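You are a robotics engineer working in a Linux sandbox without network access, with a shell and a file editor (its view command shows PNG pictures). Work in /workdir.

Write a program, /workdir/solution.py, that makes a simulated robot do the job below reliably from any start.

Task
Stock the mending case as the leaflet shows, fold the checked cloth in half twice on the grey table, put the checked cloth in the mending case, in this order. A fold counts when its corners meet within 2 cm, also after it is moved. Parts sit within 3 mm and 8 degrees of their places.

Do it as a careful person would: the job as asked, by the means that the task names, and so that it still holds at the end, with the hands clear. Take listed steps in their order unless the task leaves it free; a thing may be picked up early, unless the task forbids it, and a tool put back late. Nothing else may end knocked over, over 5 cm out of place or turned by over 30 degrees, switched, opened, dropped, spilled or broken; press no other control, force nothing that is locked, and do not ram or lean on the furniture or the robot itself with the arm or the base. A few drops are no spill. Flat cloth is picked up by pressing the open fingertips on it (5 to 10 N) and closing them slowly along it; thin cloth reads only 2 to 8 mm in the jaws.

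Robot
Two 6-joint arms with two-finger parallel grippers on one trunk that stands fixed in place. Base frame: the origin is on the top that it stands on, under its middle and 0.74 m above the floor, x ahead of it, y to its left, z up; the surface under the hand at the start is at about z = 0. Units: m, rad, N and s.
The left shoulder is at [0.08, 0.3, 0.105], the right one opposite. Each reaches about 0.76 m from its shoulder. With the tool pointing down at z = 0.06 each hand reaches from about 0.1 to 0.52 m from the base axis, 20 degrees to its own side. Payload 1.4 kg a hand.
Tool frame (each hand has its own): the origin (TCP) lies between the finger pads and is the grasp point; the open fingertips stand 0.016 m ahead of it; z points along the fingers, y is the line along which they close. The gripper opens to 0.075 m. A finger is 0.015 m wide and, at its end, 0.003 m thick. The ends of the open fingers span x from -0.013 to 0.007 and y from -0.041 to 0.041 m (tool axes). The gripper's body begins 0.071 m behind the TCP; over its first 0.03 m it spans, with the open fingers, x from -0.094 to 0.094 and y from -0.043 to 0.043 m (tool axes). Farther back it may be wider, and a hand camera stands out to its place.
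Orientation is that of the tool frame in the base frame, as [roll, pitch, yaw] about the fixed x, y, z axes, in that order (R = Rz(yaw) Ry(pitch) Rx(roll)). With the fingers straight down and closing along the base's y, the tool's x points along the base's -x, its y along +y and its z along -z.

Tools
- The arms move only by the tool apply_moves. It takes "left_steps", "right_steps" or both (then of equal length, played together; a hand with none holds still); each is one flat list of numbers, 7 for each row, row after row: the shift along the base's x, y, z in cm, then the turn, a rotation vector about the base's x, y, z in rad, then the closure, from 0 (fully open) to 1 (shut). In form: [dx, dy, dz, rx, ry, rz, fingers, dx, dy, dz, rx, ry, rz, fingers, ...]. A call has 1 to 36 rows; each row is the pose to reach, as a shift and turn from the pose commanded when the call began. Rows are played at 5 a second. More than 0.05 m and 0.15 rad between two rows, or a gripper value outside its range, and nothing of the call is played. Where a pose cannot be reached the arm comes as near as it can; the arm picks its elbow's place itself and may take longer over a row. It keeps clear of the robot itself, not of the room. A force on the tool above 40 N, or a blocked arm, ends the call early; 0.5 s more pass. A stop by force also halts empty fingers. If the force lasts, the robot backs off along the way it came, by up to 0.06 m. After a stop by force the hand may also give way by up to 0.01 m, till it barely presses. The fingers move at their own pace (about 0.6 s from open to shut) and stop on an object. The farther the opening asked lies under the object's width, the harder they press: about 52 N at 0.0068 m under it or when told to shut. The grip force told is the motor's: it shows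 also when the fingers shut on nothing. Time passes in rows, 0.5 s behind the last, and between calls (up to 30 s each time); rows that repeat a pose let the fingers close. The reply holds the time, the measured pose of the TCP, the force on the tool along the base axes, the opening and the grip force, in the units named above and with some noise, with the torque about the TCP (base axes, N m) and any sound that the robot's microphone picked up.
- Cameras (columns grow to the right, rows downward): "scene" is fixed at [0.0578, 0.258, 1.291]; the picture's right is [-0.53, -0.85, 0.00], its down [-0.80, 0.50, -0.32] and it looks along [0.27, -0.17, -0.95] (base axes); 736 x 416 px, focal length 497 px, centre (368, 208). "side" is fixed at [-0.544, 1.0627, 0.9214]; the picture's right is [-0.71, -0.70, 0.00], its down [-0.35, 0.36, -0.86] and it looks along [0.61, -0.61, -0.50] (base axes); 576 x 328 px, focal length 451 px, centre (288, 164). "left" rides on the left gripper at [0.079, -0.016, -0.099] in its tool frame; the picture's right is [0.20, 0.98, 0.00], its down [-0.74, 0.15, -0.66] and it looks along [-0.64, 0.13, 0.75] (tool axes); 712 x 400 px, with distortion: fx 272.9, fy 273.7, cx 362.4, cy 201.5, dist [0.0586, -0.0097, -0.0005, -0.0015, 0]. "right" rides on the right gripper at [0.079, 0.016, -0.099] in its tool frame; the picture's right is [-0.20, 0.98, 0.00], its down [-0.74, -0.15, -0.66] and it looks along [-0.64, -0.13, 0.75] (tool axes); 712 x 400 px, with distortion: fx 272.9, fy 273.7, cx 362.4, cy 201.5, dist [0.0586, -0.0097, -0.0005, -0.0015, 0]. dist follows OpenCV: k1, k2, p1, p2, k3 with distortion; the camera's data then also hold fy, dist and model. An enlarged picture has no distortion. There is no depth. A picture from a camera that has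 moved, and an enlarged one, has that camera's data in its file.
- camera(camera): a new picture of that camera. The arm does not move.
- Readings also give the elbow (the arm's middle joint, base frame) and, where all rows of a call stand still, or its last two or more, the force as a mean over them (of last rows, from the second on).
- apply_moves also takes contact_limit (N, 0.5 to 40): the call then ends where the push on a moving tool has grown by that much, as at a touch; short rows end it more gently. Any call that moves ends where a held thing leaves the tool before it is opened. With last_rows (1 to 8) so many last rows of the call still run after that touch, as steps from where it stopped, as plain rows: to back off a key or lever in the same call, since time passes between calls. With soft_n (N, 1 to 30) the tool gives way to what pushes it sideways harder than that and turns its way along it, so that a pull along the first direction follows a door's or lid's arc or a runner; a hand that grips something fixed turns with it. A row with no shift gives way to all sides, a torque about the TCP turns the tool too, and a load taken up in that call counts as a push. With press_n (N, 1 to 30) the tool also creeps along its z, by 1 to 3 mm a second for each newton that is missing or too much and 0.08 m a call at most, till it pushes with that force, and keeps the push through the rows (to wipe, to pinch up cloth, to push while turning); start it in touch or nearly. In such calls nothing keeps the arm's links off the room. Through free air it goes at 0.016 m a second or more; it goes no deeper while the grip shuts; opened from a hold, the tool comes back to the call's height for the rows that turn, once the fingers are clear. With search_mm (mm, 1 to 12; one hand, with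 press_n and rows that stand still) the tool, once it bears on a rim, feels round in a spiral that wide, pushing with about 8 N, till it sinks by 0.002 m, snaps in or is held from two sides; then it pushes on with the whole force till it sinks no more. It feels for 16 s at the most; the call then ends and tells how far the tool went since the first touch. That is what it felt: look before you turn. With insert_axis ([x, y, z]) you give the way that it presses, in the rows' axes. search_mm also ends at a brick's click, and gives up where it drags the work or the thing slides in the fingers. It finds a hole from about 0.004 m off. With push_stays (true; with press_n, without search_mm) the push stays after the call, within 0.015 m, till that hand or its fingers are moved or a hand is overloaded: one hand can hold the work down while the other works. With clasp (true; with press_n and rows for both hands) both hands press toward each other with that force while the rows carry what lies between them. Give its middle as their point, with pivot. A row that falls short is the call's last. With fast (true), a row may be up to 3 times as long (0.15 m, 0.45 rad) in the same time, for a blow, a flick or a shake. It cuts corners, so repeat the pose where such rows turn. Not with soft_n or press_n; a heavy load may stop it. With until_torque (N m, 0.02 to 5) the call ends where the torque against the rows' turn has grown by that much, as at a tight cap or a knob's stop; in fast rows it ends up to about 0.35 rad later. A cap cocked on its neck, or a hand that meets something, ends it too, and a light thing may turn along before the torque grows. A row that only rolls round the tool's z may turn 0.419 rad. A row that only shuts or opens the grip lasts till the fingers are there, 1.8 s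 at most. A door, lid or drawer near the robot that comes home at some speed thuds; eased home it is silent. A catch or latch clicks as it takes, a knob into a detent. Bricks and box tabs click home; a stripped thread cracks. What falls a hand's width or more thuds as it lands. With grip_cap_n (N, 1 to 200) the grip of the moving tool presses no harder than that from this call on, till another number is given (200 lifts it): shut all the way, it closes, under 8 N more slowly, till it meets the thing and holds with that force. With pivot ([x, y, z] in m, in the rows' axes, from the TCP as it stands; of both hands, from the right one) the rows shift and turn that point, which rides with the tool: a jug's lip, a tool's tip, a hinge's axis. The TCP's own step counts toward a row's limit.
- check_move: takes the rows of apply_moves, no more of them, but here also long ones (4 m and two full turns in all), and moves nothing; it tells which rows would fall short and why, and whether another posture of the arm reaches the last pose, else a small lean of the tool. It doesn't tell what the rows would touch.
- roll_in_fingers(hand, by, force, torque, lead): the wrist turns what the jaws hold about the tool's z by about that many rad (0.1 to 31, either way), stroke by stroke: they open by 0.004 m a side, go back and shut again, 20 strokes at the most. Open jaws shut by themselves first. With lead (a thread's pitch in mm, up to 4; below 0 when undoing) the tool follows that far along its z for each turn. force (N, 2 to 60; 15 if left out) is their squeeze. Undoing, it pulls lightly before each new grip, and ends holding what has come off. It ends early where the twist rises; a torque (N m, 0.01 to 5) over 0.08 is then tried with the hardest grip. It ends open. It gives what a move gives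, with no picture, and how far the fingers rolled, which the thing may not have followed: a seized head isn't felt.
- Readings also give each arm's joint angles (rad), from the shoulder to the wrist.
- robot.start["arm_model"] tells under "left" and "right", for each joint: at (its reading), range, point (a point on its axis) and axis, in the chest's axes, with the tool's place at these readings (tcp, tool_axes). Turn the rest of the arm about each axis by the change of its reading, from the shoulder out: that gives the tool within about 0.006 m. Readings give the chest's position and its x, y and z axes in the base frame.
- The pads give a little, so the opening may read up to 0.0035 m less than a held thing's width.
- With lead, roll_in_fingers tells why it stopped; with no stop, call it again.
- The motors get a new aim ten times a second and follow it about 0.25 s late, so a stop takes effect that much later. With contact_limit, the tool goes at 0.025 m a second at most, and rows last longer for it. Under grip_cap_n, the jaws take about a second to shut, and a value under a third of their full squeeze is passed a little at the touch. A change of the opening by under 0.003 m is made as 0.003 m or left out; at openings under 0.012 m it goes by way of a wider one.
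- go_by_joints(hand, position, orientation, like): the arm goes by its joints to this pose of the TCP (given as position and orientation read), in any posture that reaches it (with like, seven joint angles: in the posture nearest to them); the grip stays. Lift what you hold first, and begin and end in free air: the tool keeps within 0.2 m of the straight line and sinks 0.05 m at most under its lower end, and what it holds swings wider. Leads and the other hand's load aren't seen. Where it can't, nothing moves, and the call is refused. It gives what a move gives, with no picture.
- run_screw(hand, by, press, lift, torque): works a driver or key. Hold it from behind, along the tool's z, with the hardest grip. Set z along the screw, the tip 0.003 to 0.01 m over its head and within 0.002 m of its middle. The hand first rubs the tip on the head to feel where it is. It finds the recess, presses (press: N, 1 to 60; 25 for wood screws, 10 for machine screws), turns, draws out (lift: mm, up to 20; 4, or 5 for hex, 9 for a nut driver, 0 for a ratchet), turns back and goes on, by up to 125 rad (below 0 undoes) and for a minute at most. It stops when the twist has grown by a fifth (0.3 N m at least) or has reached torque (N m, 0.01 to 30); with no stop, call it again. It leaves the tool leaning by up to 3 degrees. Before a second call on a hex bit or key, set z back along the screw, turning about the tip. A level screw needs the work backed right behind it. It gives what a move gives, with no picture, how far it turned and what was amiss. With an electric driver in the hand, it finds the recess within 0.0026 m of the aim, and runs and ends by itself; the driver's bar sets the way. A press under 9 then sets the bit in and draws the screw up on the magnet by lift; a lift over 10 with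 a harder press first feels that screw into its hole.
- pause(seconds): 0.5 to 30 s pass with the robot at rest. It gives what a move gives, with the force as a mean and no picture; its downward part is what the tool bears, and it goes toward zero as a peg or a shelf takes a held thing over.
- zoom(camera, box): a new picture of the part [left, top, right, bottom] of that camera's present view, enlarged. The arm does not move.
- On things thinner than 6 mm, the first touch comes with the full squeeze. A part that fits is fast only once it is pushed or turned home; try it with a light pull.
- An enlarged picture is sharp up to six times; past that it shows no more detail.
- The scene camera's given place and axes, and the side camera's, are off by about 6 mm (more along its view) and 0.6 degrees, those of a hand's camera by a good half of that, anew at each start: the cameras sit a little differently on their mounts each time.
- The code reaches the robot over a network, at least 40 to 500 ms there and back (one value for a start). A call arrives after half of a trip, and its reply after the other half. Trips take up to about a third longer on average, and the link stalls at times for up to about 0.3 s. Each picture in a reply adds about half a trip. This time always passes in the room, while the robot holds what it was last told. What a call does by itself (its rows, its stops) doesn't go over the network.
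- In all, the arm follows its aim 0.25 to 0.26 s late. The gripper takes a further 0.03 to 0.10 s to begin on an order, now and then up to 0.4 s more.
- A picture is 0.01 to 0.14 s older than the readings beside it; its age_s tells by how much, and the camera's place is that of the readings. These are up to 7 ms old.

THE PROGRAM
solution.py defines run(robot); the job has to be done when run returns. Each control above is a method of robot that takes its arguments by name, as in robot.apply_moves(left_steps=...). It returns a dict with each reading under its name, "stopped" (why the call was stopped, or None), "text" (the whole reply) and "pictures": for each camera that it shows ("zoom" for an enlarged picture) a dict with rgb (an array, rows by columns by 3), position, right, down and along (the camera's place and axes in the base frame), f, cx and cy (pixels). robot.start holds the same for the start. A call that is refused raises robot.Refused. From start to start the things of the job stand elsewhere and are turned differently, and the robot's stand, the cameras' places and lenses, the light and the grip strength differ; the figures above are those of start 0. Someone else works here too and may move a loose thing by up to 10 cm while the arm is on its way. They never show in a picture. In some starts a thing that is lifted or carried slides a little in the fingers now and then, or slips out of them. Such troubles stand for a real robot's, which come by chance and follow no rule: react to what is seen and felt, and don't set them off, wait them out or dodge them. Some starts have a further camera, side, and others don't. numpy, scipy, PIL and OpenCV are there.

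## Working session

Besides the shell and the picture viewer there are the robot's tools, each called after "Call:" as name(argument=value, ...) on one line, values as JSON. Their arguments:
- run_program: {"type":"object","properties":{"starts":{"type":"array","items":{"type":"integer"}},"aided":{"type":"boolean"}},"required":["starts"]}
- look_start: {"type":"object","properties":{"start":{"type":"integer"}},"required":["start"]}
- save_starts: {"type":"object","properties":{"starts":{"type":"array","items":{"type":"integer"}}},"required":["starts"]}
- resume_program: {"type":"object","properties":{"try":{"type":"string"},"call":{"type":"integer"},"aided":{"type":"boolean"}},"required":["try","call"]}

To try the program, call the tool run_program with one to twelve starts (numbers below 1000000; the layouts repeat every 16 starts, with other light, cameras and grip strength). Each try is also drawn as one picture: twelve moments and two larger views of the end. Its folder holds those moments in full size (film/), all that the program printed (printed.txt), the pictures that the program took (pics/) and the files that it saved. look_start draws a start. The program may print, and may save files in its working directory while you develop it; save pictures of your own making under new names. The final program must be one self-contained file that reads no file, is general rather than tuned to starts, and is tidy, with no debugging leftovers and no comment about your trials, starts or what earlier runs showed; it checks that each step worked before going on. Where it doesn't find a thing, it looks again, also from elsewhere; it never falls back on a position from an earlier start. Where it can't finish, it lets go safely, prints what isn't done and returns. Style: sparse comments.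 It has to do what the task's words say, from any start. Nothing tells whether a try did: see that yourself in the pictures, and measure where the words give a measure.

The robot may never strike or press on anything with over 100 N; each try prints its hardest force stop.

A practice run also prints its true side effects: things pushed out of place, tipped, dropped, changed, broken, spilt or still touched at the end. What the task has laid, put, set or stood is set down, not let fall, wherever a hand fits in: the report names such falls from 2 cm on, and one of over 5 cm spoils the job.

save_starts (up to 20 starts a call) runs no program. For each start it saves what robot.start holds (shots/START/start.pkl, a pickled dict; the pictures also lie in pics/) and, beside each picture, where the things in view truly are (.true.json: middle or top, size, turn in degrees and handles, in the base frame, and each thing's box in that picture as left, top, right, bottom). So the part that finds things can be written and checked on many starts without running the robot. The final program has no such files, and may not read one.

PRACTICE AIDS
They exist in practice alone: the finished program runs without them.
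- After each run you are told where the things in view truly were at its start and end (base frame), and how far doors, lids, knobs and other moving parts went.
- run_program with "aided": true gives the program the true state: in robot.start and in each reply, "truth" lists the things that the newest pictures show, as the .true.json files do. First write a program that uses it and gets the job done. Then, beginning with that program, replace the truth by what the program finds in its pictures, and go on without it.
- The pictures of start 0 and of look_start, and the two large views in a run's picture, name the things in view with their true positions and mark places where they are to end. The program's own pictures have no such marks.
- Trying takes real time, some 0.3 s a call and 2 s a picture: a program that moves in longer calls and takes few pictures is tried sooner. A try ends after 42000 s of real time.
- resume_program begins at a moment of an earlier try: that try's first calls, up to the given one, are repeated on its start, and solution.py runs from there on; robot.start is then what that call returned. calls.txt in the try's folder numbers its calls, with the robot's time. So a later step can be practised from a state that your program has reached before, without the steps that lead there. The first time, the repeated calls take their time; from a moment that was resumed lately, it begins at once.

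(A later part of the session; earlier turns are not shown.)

View /workdir/v/a.png

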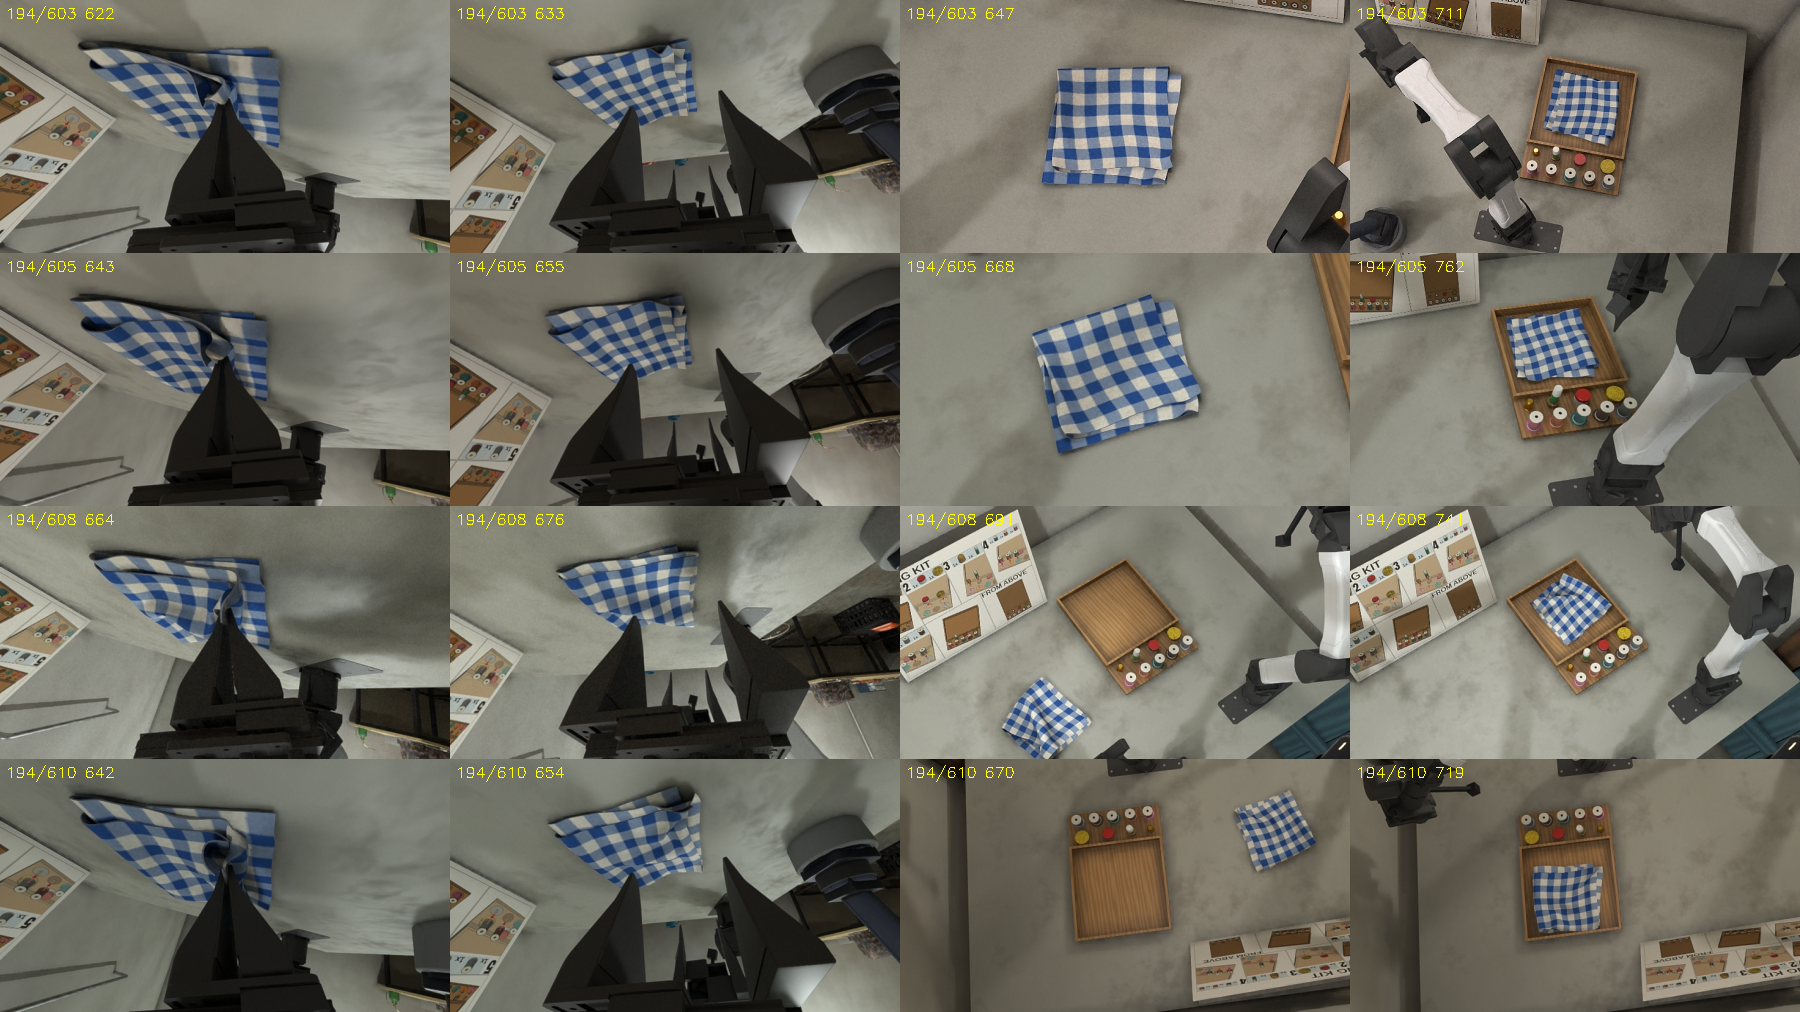

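```bash
cd /workdir && cat > t174.py <<'E'
"""left camera at the pinch, sorted by the height of the finished fold"""
import sys,re,os
from devlib import *
who,cam,k,box=sys.argv[2].split(':'); W=int(sys.argv[3]); cells=[]
for name in sorted(os.listdir('runs')):
    if not re.match(sys.argv[1],name): continue
    T_=open(f'runs/{name}/log.txt').read()
    if 'STATE fold2' not in T_: continue
    post=re.findall(r'cloth sheet .*\| (.*) \| max (\d+) (\S+)',T_[:T_.index('STATE fold2')])[-1]
    V=runviews(name); n0=int(re.findall(r'(\d+) \d+s +STATE ready2',T_)[-1])
    L=[v for v in V if v['n']>=n0 and who in v['who'] and v['camera'][0]==cam]
    if len(L)<=int(k): continue
    im=cv2.imread(L[int(k)]['file']); x,y,sx,sy=map(float,box.split(',')); h,w=im.shape[:2]; im=im[int(y*h):int((y+sy)*h),int(x*w):int((x+sx)*w)]
    H=int(W*sy*9/16/sx); im=cv2.resize(im,(W,H),interpolation=cv2.INTER_CUBIC)
    im=np.clip(im*(190/np.percentile(im,97)),0,255).astype(np.uint8)
    lay=int(name.split('start')[1])%16
    cv2.putText(im,f"{name.replace('_start','/')} {'N' if lay in (0,5,6,12,14,15) else 'f'} z{float(post[2])*1000:.0f} M{post[1]}",(3,12),0,.42,(0,255,255),1); cells.append((float(post[2]),im))
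cells=[c[1] for c in sorted(cells,key=lambda c:c[0])]
n=1800//W
while len(cells)%n: cells.append(cells[0]*0)
cv2.imwrite('v/a.png',np.vstack([np.hstack(cells[i:i+n]) for i in range(0,len(cells),n)]))
E
python3 - <<'E'
from devlib import *
import re
name='193_start0'; T_=open(f'runs/{name}/log.txt').read(); n0=int(re.findall(r'(\d+) \d+s +STATE ready2',T_)[-1])
print([(v['n'],v['camera'][0],v['who'][-3:]) for v in runviews(name) if v['n']>=n0][:22])
E
python3 t174.py '189|19[123]' pinch:l:1:.25,.15,.4,.4 225
```

```text
[(136, 's', ['arrange', 'slide', 'survey']), (146, 's', ['see_corners', 'see_corners', 'overview']), (147, 'l', ['pinch', 'see_corners', 'see_corners']), (148, 'r', ['pinch', 'see_corners', 'see_corners']), (153, 'l', ['pinch', 'pinch', 'dev_look']), (154, 'r', ['pinch', 'pinch', 'dev_look']), (159, 'l', ['pinch', 'pinch', 'dev_look']), (160, 'r', ['pinch', 'pinch', 'dev_look']), (163, 'r', ['make', 'take_up', 'missed']), (165, 'l', ['take_up', 'missed', 'dev_look']), (166, 'r', ['take_up', 'missed', 'dev_look']), (169, 'l', ['fold', 'make', 'dev_look']), (170, 'r', ['fold', 'make', 'dev_look']), (173, 'l', ['fold', 'make', 'dev_look']), (174, 'r', ['fold', 'make', 'dev_look']), (177, 'l', ['fold', 'make', 'dev_look']), (178, 'r', ['fold', 'make', 'dev_look']), (179, 's', ['make', 'track_lying_end', 'overview']), (180, 'r', ['fold', 'make', 'track_lying_end']), (184, 's', ['pull_to_end', 'track_lying_end', 'overview']), (185, 'r', ['make', 'pull_to_end', 'track_lying_end']), (186, 'r', ['fold', 'make', 'pull_to_end'])]
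```

View /workdir/v/a.png

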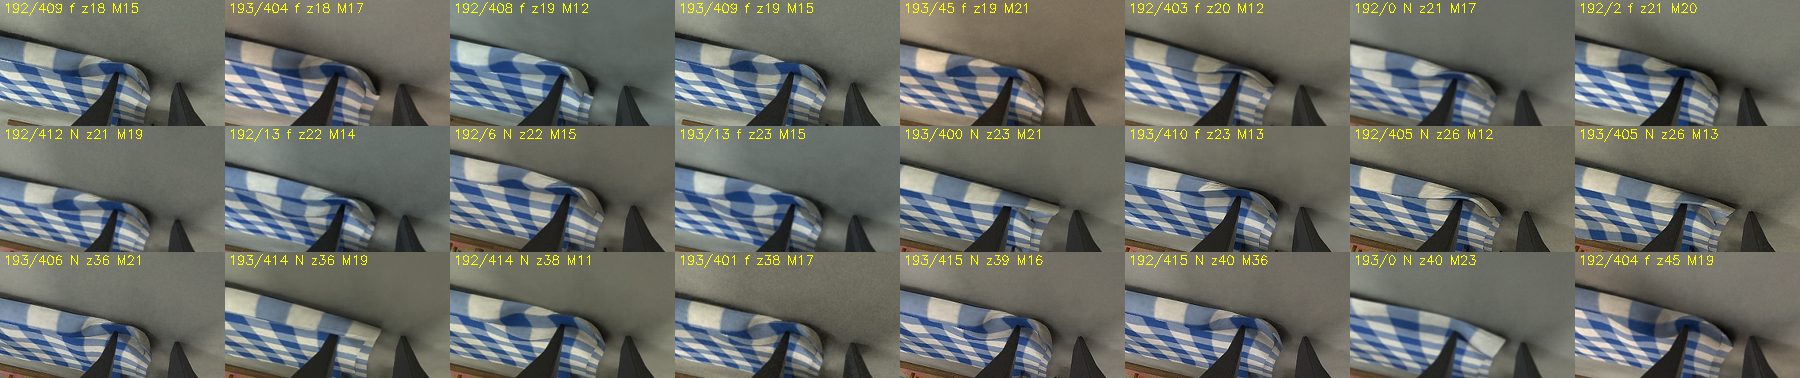

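```bash
cd /workdir && cat t156.py; python3 t156.py '18[69]|19[12]'
```

```text
import sys,os,re,numpy as np
def get(l):
    m=re.findall(r'@\S+ 3:(\S+) 2:(\S+) 1:(\S+) \| max (\d+)',l)
    d=np.array([[0,0,0]]+[[float(x) for x in w.split(',')] for w in m[-1][:3]]); return d-d[2:].mean(0)
M=lambda d:np.linalg.norm(d[...,:,None,:]-d[...,None,:,:],axis=-1).max((-1,-2))
rows=[]
for r in sorted(os.listdir('runs')):
    if not re.match(sys.argv[1],r) or not os.path.exists(f'runs/{r}/log.txt'): continue
    t=open(f'runs/{r}/log.txt').read()
    if 'STATE fold2' not in t or 'NOTE aside' not in t or not re.search('roll .* landing',t): continue
    L=lambda s:re.findall(r'cloth .*max.*',s)[-1]
    try: a=get(L(t[:t.index('STATE fold2')])); b=get(L(t))[:,[1,0,2]]*[-1,1,1]
    except Exception: continue
    h=float(re.findall(r'NOTE aside \S+ (\S+)',t)[-1]); c,s=np.cos(h),np.sin(h); a[:,:2]=a[:,:2]@np.array([[c,-s],[s,c]])
    R=np.array(re.findall(r'roll (\S+) (\S+) landing (\S+)',t),float); g=re.findall(r'GAP (\S+) ([\d.]+)\n',t)[-1]
    base=float(re.findall(r'LANDING = .35, (\S+)',open(f'runs/{r}/solution.py').read())[0])*1000
    tow=0;hop=0
    for m in R[:-1,1]:
        tow+=m
        if tow>11: hop+=1;tow=0
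    rows.append((r,h>.15,hop,*map(float,g),R[-1,2]-base,R[-1,0]-R[-1,2],R[-1,1],a,b,base))
if __name__=='__main__':
  for r in sorted(rows,key=lambda r:r[5]): print('%-8s near%d hop%d gaps %.1f %.1f fb %5.1f past %4.1f lastmove %4.1f'%(r[0].replace('_start','/'),*r[1:8]),*[' '.join('%3d,%3d,%2d'%tuple(c) for c in d[:2].round())+' c2x%3d M%d |'%(d[2,0].round(),M(d)) for d in r[8:10]])
191/547  near0 hop0 gaps 4.1 3.1 fb -14.3 past 10.6 lastmove -2.7  18, 17,10   4,  7, 8 c2x -3 M29 |  20,  1,10  10,  6, 6 c2x  2 M24 |
191/536  near0 hop1 gaps 2.8 3.2 fb -12.0 past  4.7 lastmove  1.7 -17, 16, 4  -8, -1,14 c2x -3 M25 | -13, 14, 5  -9,  2,13 c2x -4 M23 |
192/412  near1 hop0 gaps 2.4 1.7 fb  -7.2 past -4.2 lastmove  0.2   7, -8,11  -3,-10, 7 c2x -5 M19 |  12, -7,12  -1, -8, 9 c2x -6 M23 |
186/406  near1 hop0 gaps 2.5 2.2 fb  -6.0 past -2.8 lastmove -1.9   0, -2,10  -7, -2, 6 c2x -3 M11 |  -8, -2, 8  -9, -2, 6 c2x -2 M12 |
191/539  near0 hop0 gaps 2.5 3.2 fb  -5.2 past -4.1 lastmove  0.9  -6,  2, 9  -1, -9,12 c2x -6 M18 |  -4,  2,10  -4, -6,10 c2x -6 M16 |
189/533  near1 hop0 gaps 1.9 3.4 fb  -3.7 past  0.1 lastmove  0.9  -2, 18, 7   1,  2,14 c2x -4 M21 |  -2,  8, 8   0,  2,10 c2x -6 M15 |
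191/541  near0 hop0 gaps 3.2 2.8 fb  -3.5 past  1.1 lastmove -5.7  22, 10,12   9,  8,12 c2x -1 M27 |  24, -8,10  14,  2, 8 c2x  2 M27 |
186/6    near1 hop0 gaps 2.2 2.7 fb  -2.7 past  0.4 lastmove  1.1  -2, -4,11  -3, -7,10 c2x -3 M13 |  -3, -4,10  -4, -6, 9 c2x -4 M12 |
192/414  near1 hop0 gaps 2.5 2.7 fb  -2.4 past -5.1 lastmove -0.8   5,  2,10  -2, -2,10 c2x -2 M11 |   5, -2,10  -3,  1, 8 c2x -2 M12 |
192/404  near0 hop0 gaps 2.4 2.4 fb  -1.9 past -3.2 lastmove  0.1  -5,  4, 6 -13, -9, 8 c2x  2 M19 |  -6,-10, 8 -17, -9, 6 c2x  2 M21 |
189/530  near0 hop0 gaps 2.7 2.7 fb  -1.8 past  0.5 lastmove  0.5   5,  5,10   1, -3,12 c2x -5 M15 |   8,  4,10   2, -2,10 c2x -6 M17 |
192/0    near1 hop0 gaps 2.4 2.6 fb  -1.4 past -4.3 lastmove  0.1  11, -1,12   9, -2,12 c2x -3 M17 |  11,  2,12   8,  0,12 c2x -3 M18 |
189/524  near1 hop0 gaps 2.5 2.7 fb  -0.9 past -0.1 lastmove  0.5   0,  8,10 -14,  4, 8 c2x -1 M18 |  -6,  5,12 -14, 12, 8 c2x  0 M21 |
191/544  near1 hop0 gaps 2.4 2.6 fb  -0.3 past -2.9 lastmove -0.1   2,  0,10  -4, -2,10 c2x -3 M12 |   5,  4,10  -3,  2,10 c2x -4 M13 |
192/6    near1 hop0 gaps 2.7 2.5 fb  -0.2 past -3.5 lastmove  0.5   6, -4,12   3, -7,12 c2x -3 M14 |   9,  0,12   5, -2,12 c2x -4 M17 |
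186/0    near1 hop0 gaps 2.4 1.9 fb   0.0 past -1.2 lastmove  2.2   5, -2,11  -9, -1,12 c2x -2 M16 |  10,  3,14  -6,  9,16 c2x -2 M20 |
186/401  near0 hop0 gaps 2.7 2.0 fb   0.0 past -1.9 lastmove  2.7   5, -8,15  -7, -7, 9 c2x -5 M19 |  12,-16,16  -6, -8, 9 c2x -6 M30 |
186/9    near0 hop1 gaps 2.2 2.0 fb   0.0 past -0.4 lastmove  0.9  -3, -3,12 -18,  1, 6 c2x -6 M24 |   2,  2,14 -14,  8,10 c2x -6 M25 |
189/522  near0 hop0 gaps 2.3 2.7 fb   0.0 past -1.2 lastmove  1.4  -7,  6,10  -8,  1,12 c2x -2 M15 |   0, 10,11  -6,  8,11 c2x -4 M17 |
189/528  near1 hop0 gaps 2.6 2.6 fb   0.2 past  0.5 lastmove  0.6  -1, -7,11  -3, -8, 9 c2x -4 M14 |   2, -4,13  -6, -4,11 c2x -6 M15 |
192/415  near1 hop0 gaps 2.5 2.5 fb   0.6 past -5.4 lastmove  2.5  14, -4, 8 -21,  2, 6 c2x -2 M36 |  11, -4,10 -23,  2, 6 c2x -2 M34 |
191/529  near0 hop1 gaps 2.4 2.1 fb   0.8 past -5.6 lastmove  0.9   3,  4, 9  -1, -6,16 c2x -3 M19 |   7, -4,11   0, -6,13 c2x -1 M16 |
189/526  near1 hop0 gaps 2.5 2.2 fb   1.4 past -0.2 lastmove  0.2   8,  1,10 -11,  3, 8 c2x -2 M19 |  -2,  2,12 -14,  8, 8 c2x -2 M20 |
191/537  near0 hop0 gaps 2.3 2.0 fb   1.6 past -0.9 lastmove  0.3   5,  1,12  -3, -1, 8 c2x -2 M13 |   9,  4,12  -1,  5,10 c2x -3 M16 |
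191/542  near1 hop0 gaps 3.0 2.6 fb   1.6 past -2.7 lastmove  0.4   4, -4,10   2, -8, 9 c2x -4 M14 |   6, -6,10   0, -6, 8 c2x -4 M16 |
192/13   near0 hop0 gaps 2.8 2.4 fb   1.9 past -3.0 lastmove -0.6   4,  1,14   3, -1,12 c2x -2 M14 |   7,  2,12   2,  2,12 c2x -3 M15 |
186/410  near0 hop0 gaps 2.7 2.7 fb   2.8 past -3.3 lastmove  4.5   5, -5, 8  -7, -3, 6 c2x -3 M13 |   6, -6,10  -6,  1, 6 c2x -4 M16 |
192/403  near0 hop0 gaps 2.9 2.7 fb   2.8 past -3.6 lastmove  0.2   5,  1,12   1, -1,10 c2x -2 M12 |   5,  2,12   0,  0,10 c2x -3 M13 |
186/2    near0 hop0 gaps 2.5 2.8 fb   3.0 past -3.2 lastmove  2.9  -1,  2,11   3, -3,10 c2x -4 M12 |   7,  5,13   4,  1,12 c2x -5 M17 |
192/405  near1 hop0 gaps 2.8 2.4 fb   3.6 past -2.7 lastmove -0.2   4, -1,12   2, -3, 6 c2x -1 M12 |   3, -2,10   1, -2, 4 c2x -2 M11 |
191/543  near1 hop0 gaps 2.9 2.6 fb   4.3 past -3.4 lastmove  1.4   4,  3,11  -1, -2,13 c2x -6 M15 |   4,  2,11   0,  0,11 c2x -6 M15 |
186/403  near0 hop0 gaps 2.5 2.7 fb   4.4 past -3.3 lastmove  2.8   1, -2,12  -3, -3,10 c2x -3 M12 |   1,  2,12  -5,  0,12 c2x -3 M14 |
191/546  near0 hop0 gaps 2.9 2.9 fb   4.6 past -2.1 lastmove -0.2  -1, -1,12  -5, -1,10 c2x -4 M14 |   0, -4,12  -4, -2, 9 c2x -4 M14 |
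192/408  near0 hop0 gaps 2.6 2.4 fb   4.7 past -3.2 lastmove -0.3   0, -5,10   0, -7, 8 c2x -4 M12 |   6, -8,12  -2, -8, 8 c2x -4 M18 |
189/527  near1 hop0 gaps 2.3 2.3 fb   4.9 past -2.2 lastmove  2.3   2,  3,11  -8,  2, 9 c2x -2 M14 |   2, -2,12  -8,  4,10 c2x -4 M16 |
192/2    near0 hop0 gaps 2.5 2.8 fb   5.2 past  0.6 lastmove -2.5  -4, -4,12 -15, -2, 8 c2x -4 M20 |  -4,  0,12 -14,  3,10 c2x -4 M21 |
186/405  near1 hop0 gaps 2.8 2.6 fb   5.7 past  0.1 lastmove  0.0   2, -7,10  -9, -3, 4 c2x -2 M13 |   2,-11,10 -10, -1, 8 c2x -2 M16 |
192/409  near0 hop0 gaps 2.7 1.9 fb   6.4 past -6.0 lastmove  1.3   6,  1,12   0, -2,14 c2x -4 M15 |  11,  5,12   0,  4,12 c2x -5 M19 |
189/531  near0 hop0 gaps 3.1 2.9 fb   7.3 past -0.8 lastmove -0.2   3,  4,12  -7,  0,10 c2x -2 M13 |   2, -9,10  -4,  2, 8 c2x  1 M15 |
186/45   near0 hop0 gaps 2.4 2.6 fb   7.4 past -0.4 lastmove  0.8   3,  1,12  -3, -7,12 c2x -7 M17 |   7, -7,11  -5, -7,10 c2x -7 M20 |
189/532  near0 hop0 gaps 2.8 2.5 fb   7.4 past  1.2 lastmove -1.0  -4,  2,10 -12,  0,10 c2x -4 M19 |   2,  0,11 -10,  1,11 c2x -4 M19 |
191/538  near0 hop0 gaps 2.5 2.4 fb   8.8 past -3.1 lastmove  0.2   4,  2,12  -3, -1,10 c2x -4 M13 |   6,  6,10  -2,  4,12 c2x -5 M15 |
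189/523  near0 hop0 gaps 2.9 2.6 fb   9.1 past  2.6 lastmove -0.3  -1,  0,12 -11, -4,13 c2x -6 M21 |   2, -1,12 -10, -1,14 c2x -6 M21 |
189/525  near0 hop0 gaps 2.2 2.5 fb   9.3 past  1.6 lastmove -0.8  -3,  8,10 -10, -2,14 c2x -4 M20 |   6,  3,12  -8, -1,15 c2x -4 M19 |
191/540  near1 hop0 gaps 2.3 2.7 fb  13.2 past -3.9 lastmove -3.0   0,-13,10 -26,-10, 4 c2x -1 M29 |  -9,-20, 4 -23, -8, 6 c2x -1 M25 |
```

```bash
cd /workdir && cat devlib.py | head -60; sed -n '/^class View/,/^def /p' src/2_vision.py; sed -n '/^class Camera/,/^class Arm/p' src/5_robot.py; sed -n '/    def look(self/,/^$/p' src/5_robot.py | head -40
```

```text
import glob,pickle,json,sys,time
from mont import mont
def dev(*a,level=1,**k):
    if level<=VERB: print(*[np.round(x,4) if isinstance(x,(np.ndarray,float,np.floating)) else x for x in a])
VERB=1
for f in sorted(glob.glob('/workdir/src/[0-9]*.py')): exec(compile(open(f).read(),f,'exec'))
np.set_printoptions(precision=4,suppress=True,linewidth=200)
def picframe(p): return pose(p['position'],Rotation.from_matrix(np.array([p['right'],p['down'],p['along']]).T).as_matrix())
def shot(i,name='scene'):
    p=pickle.load(open(f'/workdir/shots/{i}/start.pkl','rb'))['pictures'][name]; rgb=p['rgb']
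    if 'dist' in p:
        K=np.array([[p['f'],0,p['cx']-.5],[0,p['fy'],p['cy']-.5],[0,0,1]]); K2=K.copy(); K2[1,1]=p['f']; rgb=cv2.undistort(rgb,K,p['dist'],None,K2)
    return View(rgb,p['f'],(p['cx'],p['cy']),picframe(p),tint(grey_of(rgb))-TABLE_TINT)
def truth(i):
    T={}
    for j in range(i%16,36,16):
      for f in glob.glob(f'/workdir/shots/{j}/pics/*.true.json'):
        for t in json.load(open(f))['things']: T[(t['name'],tuple(t.get('centre',t.get('top'))))]=t
    return list(T.values())
def bgr(v): return np.ascontiguousarray(v.rgb[...,::-1].astype(np.uint8))
def dots(im,uv,col=(0,255,0),r=0):
    for u,v in uv.reshape(-1,2):
        if 0<=u<im.shape[1]-1 and 0<=v<im.shape[0]-1: cv2.circle(im,(int(round(u)),int(round(v))),r,col,-1)
    return im
def truecase(i):
    tr=[t for t in truth(i) if t['name']=='mending case' and 'top' in t][0]['top']; return pose([tr[0]-.18,tr[1],0])
def trueparts(i):
    T=[t for t in json.load(open(f'/workdir/v/parts.json'))[str(i%16)].items()]
    return {k:np.array(v+[0.]) for k,v in T}
def fingers_in_camera(gap,mount=CAMERA):
    return [apply(inverse(mount),[[x,s*(gap/2+t),z] for x,z in FINGER for t in (0,finger_thickness(z))]) for s in (1,-1)]
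def picview(f,cast=None,gap=.075):
    p=json.load(open(f[:-4]+'.json')); rgb=cv2.imread(f)[...,::-1]
    if 'dist' in p:
        K=np.array([[p['f'],0,p['cx']-.5],[0,p['fy'],p['cy']-.5],[0,0,1]]); K2=K.copy(); K2[1,1]=p['f']; rgb=cv2.undistort(rgb,K,np.array(p['dist']),None,K2)
    return View(rgb,p['f'],(p['cx'],p['cy']),picframe(p),tint(grey_of(rgb))-TABLE_TINT if cast is None else cast,fingers_in_camera(gap) if gap is not None else ())

def runviews(run):
    """views of a run: list of dicts with .view loaded lazily"""
    d=glob.glob(f'/workdir/runs/{run}')[0]; out=[]
    with open(d+'/views.pkl','rb') as f:
        while True:
            try: out.append(pickle.load(f))
            except EOFError: break
    fs=sorted(glob.glob(d+'/pics/*_zoom.png'),key=lambda f:int(f.split('/')[-1].split('_')[0]))
    if len(fs)!=len(out): print('pictures',len(fs),'views',len(out))
    for m,f in zip(out[::-1],fs[::-1]): m['file']=f
    return out
def load(m): return View(cv2.imread(m['file'])[...,::-1],m['focal'],m['centre'],m['frame'],m['cast'],m['screens'])
def state(f):
    import io
    class U(pickle.Unpickler):
        def persistent_load(self, name): return globals()[name]
    return U(open('/workdir/runs/'+f,'rb')).load()
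def keep(*a): pass
def note_call(*a): pass
def shot_rig(i):
    start=pickle.load(open(f'/workdir/shots/{i}/start.pkl','rb'))
    class R:
        class Refused(Exception): pass
class View:
    """A picture without distortion, and where it was taken from."""

    def __init__(self, rgb, focal, centre, frame, cast, screens=()):
        self.rgb, self.focal, self.centre = rgb.astype(np.float32), focal, np.array(centre)
        self.frame, self.cast, self.screens = frame, cast, screens
        self.size = np.array(rgb.shape[1::-1])
        self.soft = blur(self.rgb, .8)
        self.level = grey_of(self.rgb).mean()
        self.maps, self.hidden_below = {}, -np.inf
        hidden = np.zeros(rgb.shape[:2], np.uint8)
        for corners in screens:
            hull = cv2.convexHull(self.project(corners, np.eye(4)).round().astype(np.int32))
            cv2.fillConvexPoly(hidden, hull, 1)
        self.free = 1 - cv2.dilate(hidden, np.ones((5, 5))).astype(np.float32)
        self.free[:3] = self.free[-3:] = self.free[:, :3] = self.free[:, -3:] = 0

    @property
    def eye(self):
        return place(self.frame)

    def project(self, points, frame=None):
        frame = self.frame if frame is None else frame
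        local = (points - place(frame)) @ frame[:3, :3]
        return self.centre - .5 + self.focal * local[..., :2] / np.maximum(local[..., 2:], .005)

    def shows(self, pixels):
        return lookup(self.free, pixels) > .5

    def scale(self, points):
        """Pixels per metre."""
        return self.focal / np.maximum((points - self.eye) @ self.frame[:3, 2], .03)

    def reduced(self, factor):
        if factor > .8:
            return self
        rgb = cv2.resize(self.rgb, None, fx=factor, fy=factor, interpolation=cv2.INTER_AREA)
        return View(rgb, self.focal * factor, self.centre * factor, self.frame, self.cast, self.screens)

    @cached_property
    def tints(self):
        return np.moveaxis(tint(self.soft) - self.cast, 2, 0).astype(np.float32)

    @cached_property
    def blueness(self):
        red, blue = self.tints
        return np.clip((blue - red - .06) / .1, 0, 1) * (blue > .03) * (self.soft.mean(2) > .15 * self.level)

    def colour(self, name):
        if name not in self.maps:
            red, blue, red_room, blue_room, dark, bright = COLOURS[name]
            light = np.log(self.soft.mean(2) / self.level + .01)
            off = (((self.tints[0] - red) / red_room) ** 2 + ((self.tints[1] - blue) / blue_room) ** 2
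                   + ((light - np.clip(light, np.log(dark), np.log(bright))) / .25) ** 2)
            self.maps[name] = (1 / (1 + off ** 3)).astype(np.float32)
        return self.maps[name]

    @cached_property
    def grain(self):
        """Direction of the colour edges as a doubled angle, fading out where they are weak."""
        light = np.log(self.soft + 15)
        dx, dy = (cv2.Sobel(light, -1, *order) / 8 for order in ((1, 0), (0, 1)))
        sums = blur(np.dstack([(dx * dx - dy * dy).sum(2), 2 * (dx * dy).sum(2), (dx * dx + dy * dy).sum(2)]), .7)
        return sums[..., :2] / (sums[..., 2:] + .03 ** 2)

    def edges(self, points, tangents, reach, steps=None):
        """The edge nearest to each outline point: which were found, where, and their normals.

        steps holds the expected change of colour across each edge, zero where it is unknown.
        """
        pixels = self.project(points)
        along = unit(self.project(points + 1e-4 * tangents) - pixels)
        across = along[:, ::-1] * [-1, 1]
        reach = np.clip(reach * self.scale(points), 2, 24)[:, None]
        offsets = span(reach.max() + 2, .5)
        spots = pixels[:, None] + across[:, None] * offsets[:, None]
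        colours = sum(lookup(self.soft, spots + along[:, None] * k) for k in (-1.5, 0, 1.5)) / 3
        slopes, offsets = colours[:, 2:] - colours[:, :-2], offsets[1:-1]
        power = norm(slopes)
        if steps is not None:
            power = np.where(norm(steps)[:, None] > 0, (slopes * unit(steps)[:, None]).sum(2), power)
        before, peak, after = power[:, :-2], power[:, 1:-1], power[:, 2:]
        offsets = offsets[1:-1]
        merit = (np.minimum(peak, .12 * self.level) * (peak >= before) * (peak >= after)
                 * np.maximum(1 - .75 * (offsets / reach) ** 2, 0))
        best = np.arange(len(points)), merit.argmax(1)
        before, peak, after = before[best], peak[best], after[best]
        offset = offsets[best[1]] + .25 * (before - after) / np.minimum(before - 2 * peak + after, -1e-6)
        found = (merit[best] > .018 * self.level) & self.shows(pixels)
        return found, (pixels + across * offset[:, None])[found], across[found]


def ring(centre, radius, count):
class Camera:
    def __init__(self, rig, name):
        self.rig, self.name = rig, name
        picture = rig.call('camera', camera=name)['pictures'][name]
        self.frame, self.size = picture_frame(picture), np.array(picture['rgb'].shape[1::-1])
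        self.focal, self.centre = picture['f'], np.array([picture['cx'], picture['cy']])
        self.cast = tint(grey_of(picture['rgb'])) - TABLE_TINT

    def pixels(self, local):
        return self.centre + self.focal * local[..., :2] / np.maximum(local[..., 2:], .005)

    def take(self, frame, screens, points=None):
        """A view of the points, or of all that the camera sees, and the frame given with it."""
        middle = half = self.size / 2
        if points is not None:
            pixels = np.clip(self.pixels(apply(inverse(frame), points)), 0, self.size)
            half = half * max((np.ptp(pixels, axis=0) / self.size).max(), 1 / 6)
            middle = np.clip((pixels.min(0) + pixels.max(0)) / 2, half, self.size - half)
        box = np.r_[middle - half, middle + half].round().astype(int).tolist()
        picture = self.rig.call('zoom', camera=self.name, box=box)['pictures']['zoom']
        view = View(picture['rgb'], picture['f'], (picture['cx'], picture['cy']), frame, self.cast, screens)
        return view, picture_frame(picture)


class Arm:
    def look(self, points=None, arms=()):
        """A view from the hand camera with the hand, the mast and the given arms masked out."""
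        fingers = [[[x, side * (self.gap / 2 + y), z] for x, z in FINGER for y in (0, finger_thickness(z))]
                   for side in (1, -1)]
        body = grid([-.098, 0], [-.06, .06], [-.064, -.09])
        screens = [apply(inverse(self.mount), corners) for corners in (*fingers, body)]
        frame = self.tool @ self.mount
        view, given = self.camera.take(frame, screens + outlines(frame, arms), points)
        self.read_pose = given @ inverse(self.given_mount)
        view.frame = self.tool @ self.mount
        keep(view, self.camera)  #D
        return view

    def look(self, points=None, covers=()):
        """A view from the scene camera with the robot and the covers masked out."""
        frame = self.scene.frame
        screens = outlines(frame, self.arms) + [apply(inverse(frame), cover) for cover in covers]
        view, _ = self.scene.take(frame, screens, points)
        keep(view, self.scene)  #D
        return view
```

```bash
cd /workdir && cat > t175.py <<'E'
"""final-build runs: right camera during fold 2 (before pinch, peek, first look, last pull, after stroke)"""
import sys,glob,cv2,json,numpy as np
rows=[]
def pics(run):
    fs=sorted(glob.glob(f'runs/{run.replace("/","_start")}/pics/*_zoom.png'),key=lambda f:int(f.split('/')[-1].split('_')[0]))
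    J=[json.load(open(f[:-4]+'.json')) for f in fs]
    R=[(f,j) for f,j in zip(fs,J) if j['f']<330 and j['position'][2]<.33 and j['along'][1]>.75][-12:]
    k=max(i for i,(f,j) in enumerate(R) if j['position'][0]>.36 and i<len(R)-3)
    return [r[0] for r in R[k-1:]]
if __name__=='__main__':
  for run in sys.argv[1:]:
    P=pics(run); ims=[]
    for f in (P[0],P[1],P[2],P[-2],P[-1]):
        im=cv2.imread(f)[40:250,110:480]; im=cv2.resize(np.clip(im*(200/np.percentile(im,98)),0,255).astype(np.uint8),(360,204)); cv2.putText(im,run+' '+f.split('/')[-1][:3],(5,14),0,.45,(0,255,255),1); ims.append(im)
    rows.append(np.hstack(ims))
  cv2.imwrite('v/a.png',np.vstack(rows))
E
python3 t175.py 194/603 194/605 194/602 194/608 194/610 194/606
```

```text
(no output)
```

View /workdir/v/a.png

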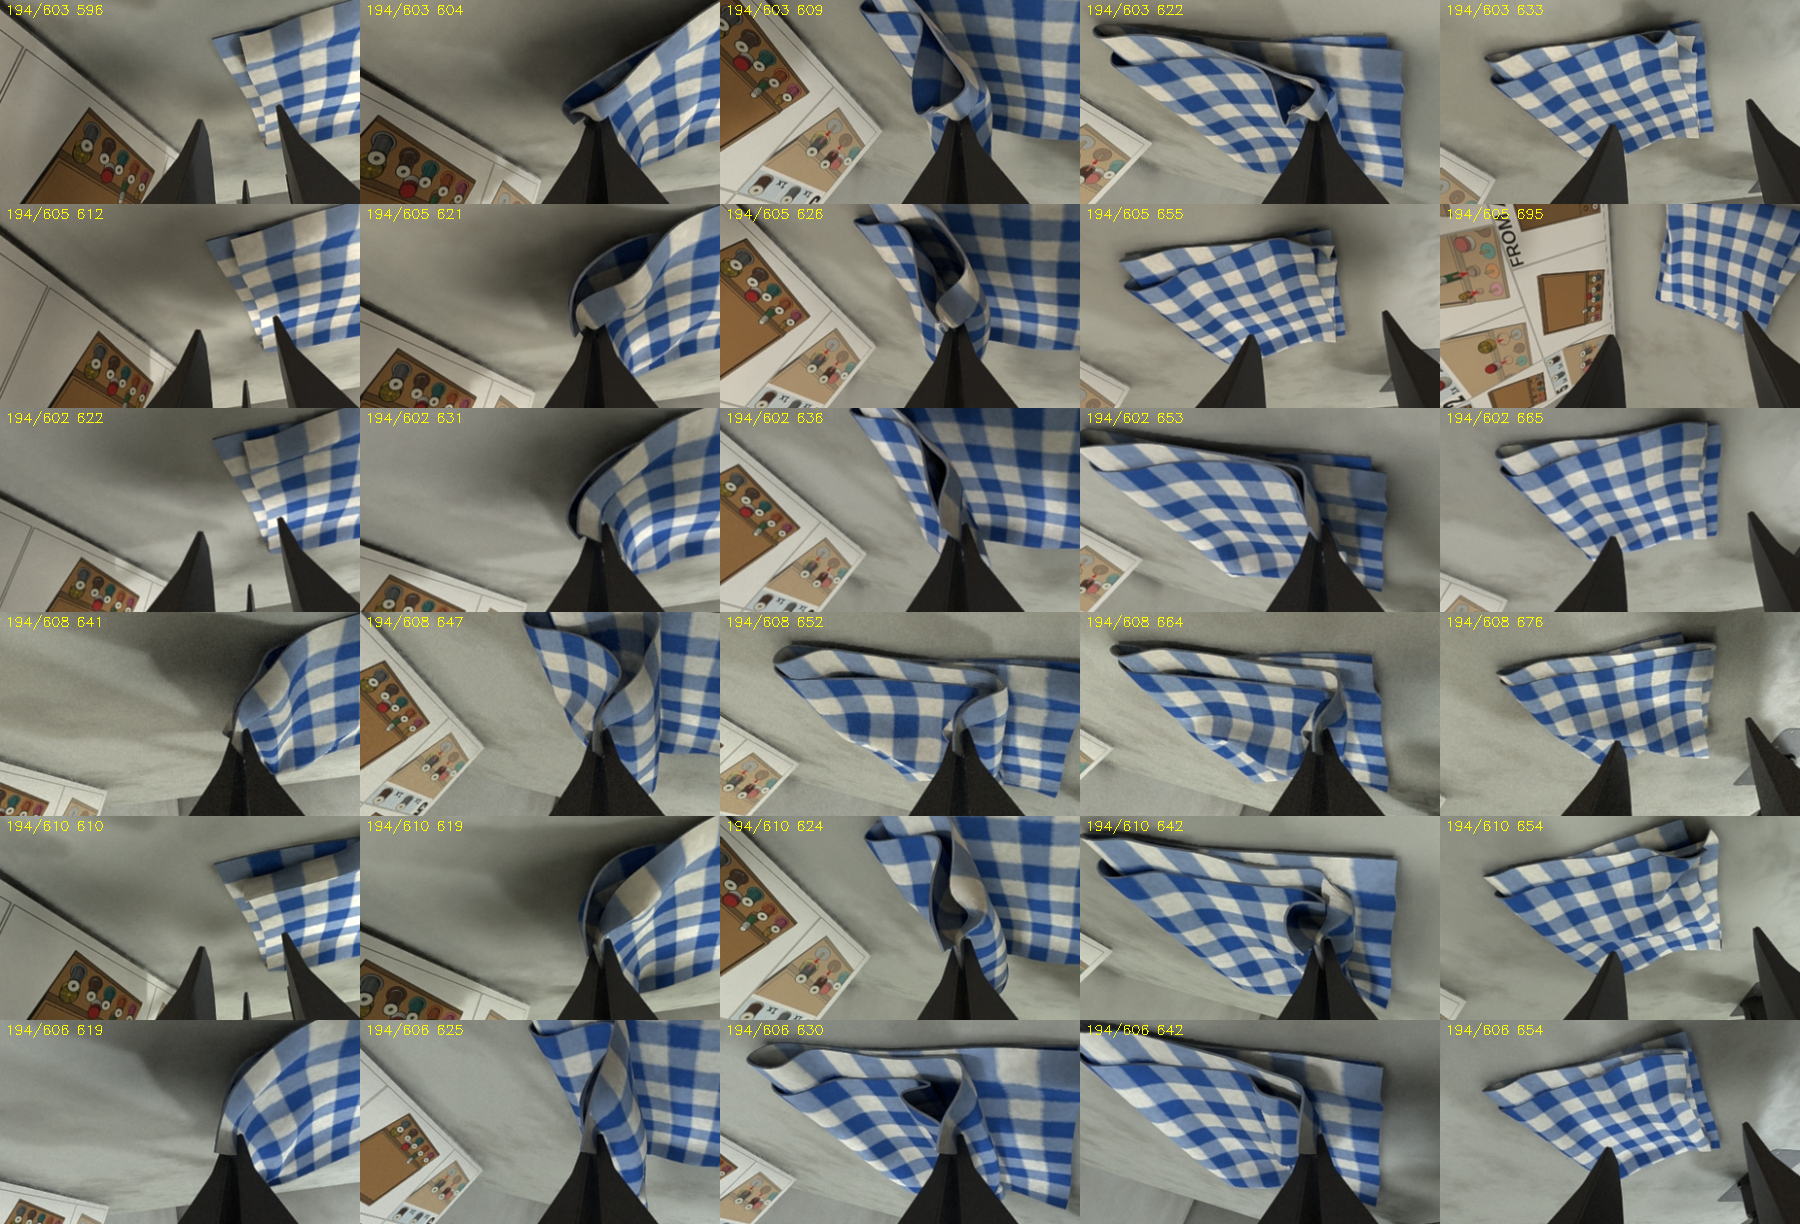

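```bash
cd /workdir && cat > t176.py <<'E'
"""right camera at the peek and at the last pull, sorted by final corner distance"""
import sys,re,os
from devlib import *
cells=[]
for name in sorted(os.listdir('runs')):
    if not re.match(sys.argv[1],name): continue
    T_=open(f'runs/{name}/log.txt').read()
    if 'STATE fold2' not in T_: continue
    post=re.findall(r'cloth sheet .*\| (.*) \| max (\d+) (\S+)',T_[:T_.index('STATE fold2')])[-1]; M=int(re.findall(r'max (\d+)',T_)[-1])
    V=runviews(name); n0=int(re.findall(r'(\d+) \d+s +STATE ready2',T_)[-1])
    ims=[]
    for who in ('missed','pull_to_end'):
        v=[v for v in V if v['n']>=n0 and v['who'][-1]==who and v['camera'][0]=='r' or who=='pull_to_end' and v['who'][-1]=='shortfall'][-1]
        im=cv2.imread(v['file'])[70:220,270:420]; ims.append(np.clip(im*(200/np.percentile(im,98)),0,255).astype(np.uint8))
    im=np.hstack(ims); g=re.findall(r'GAP (\S+) ([\d.]+)\n',T_)[-1][1]
    cv2.putText(im,f"{name.replace('_start','/')} z{float(post[2])*1000:.0f} M{post[1]}>{M} g{float(g):.1f}",(3,12),0,.42,(0,255,255),1); cells.append((M+int(post[1]),im))
cells=[c[1] for c in sorted(cells,key=lambda c:c[0])]
n=6
while len(cells)%n: cells.append(cells[0]*0)
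cv2.imwrite('v/a.png',np.vstack([np.hstack(cells[i:i+n]) for i in range(0,len(cells),n)]))
E
python3 t176.py '189|19[123]'
```

```text
(no output)
```

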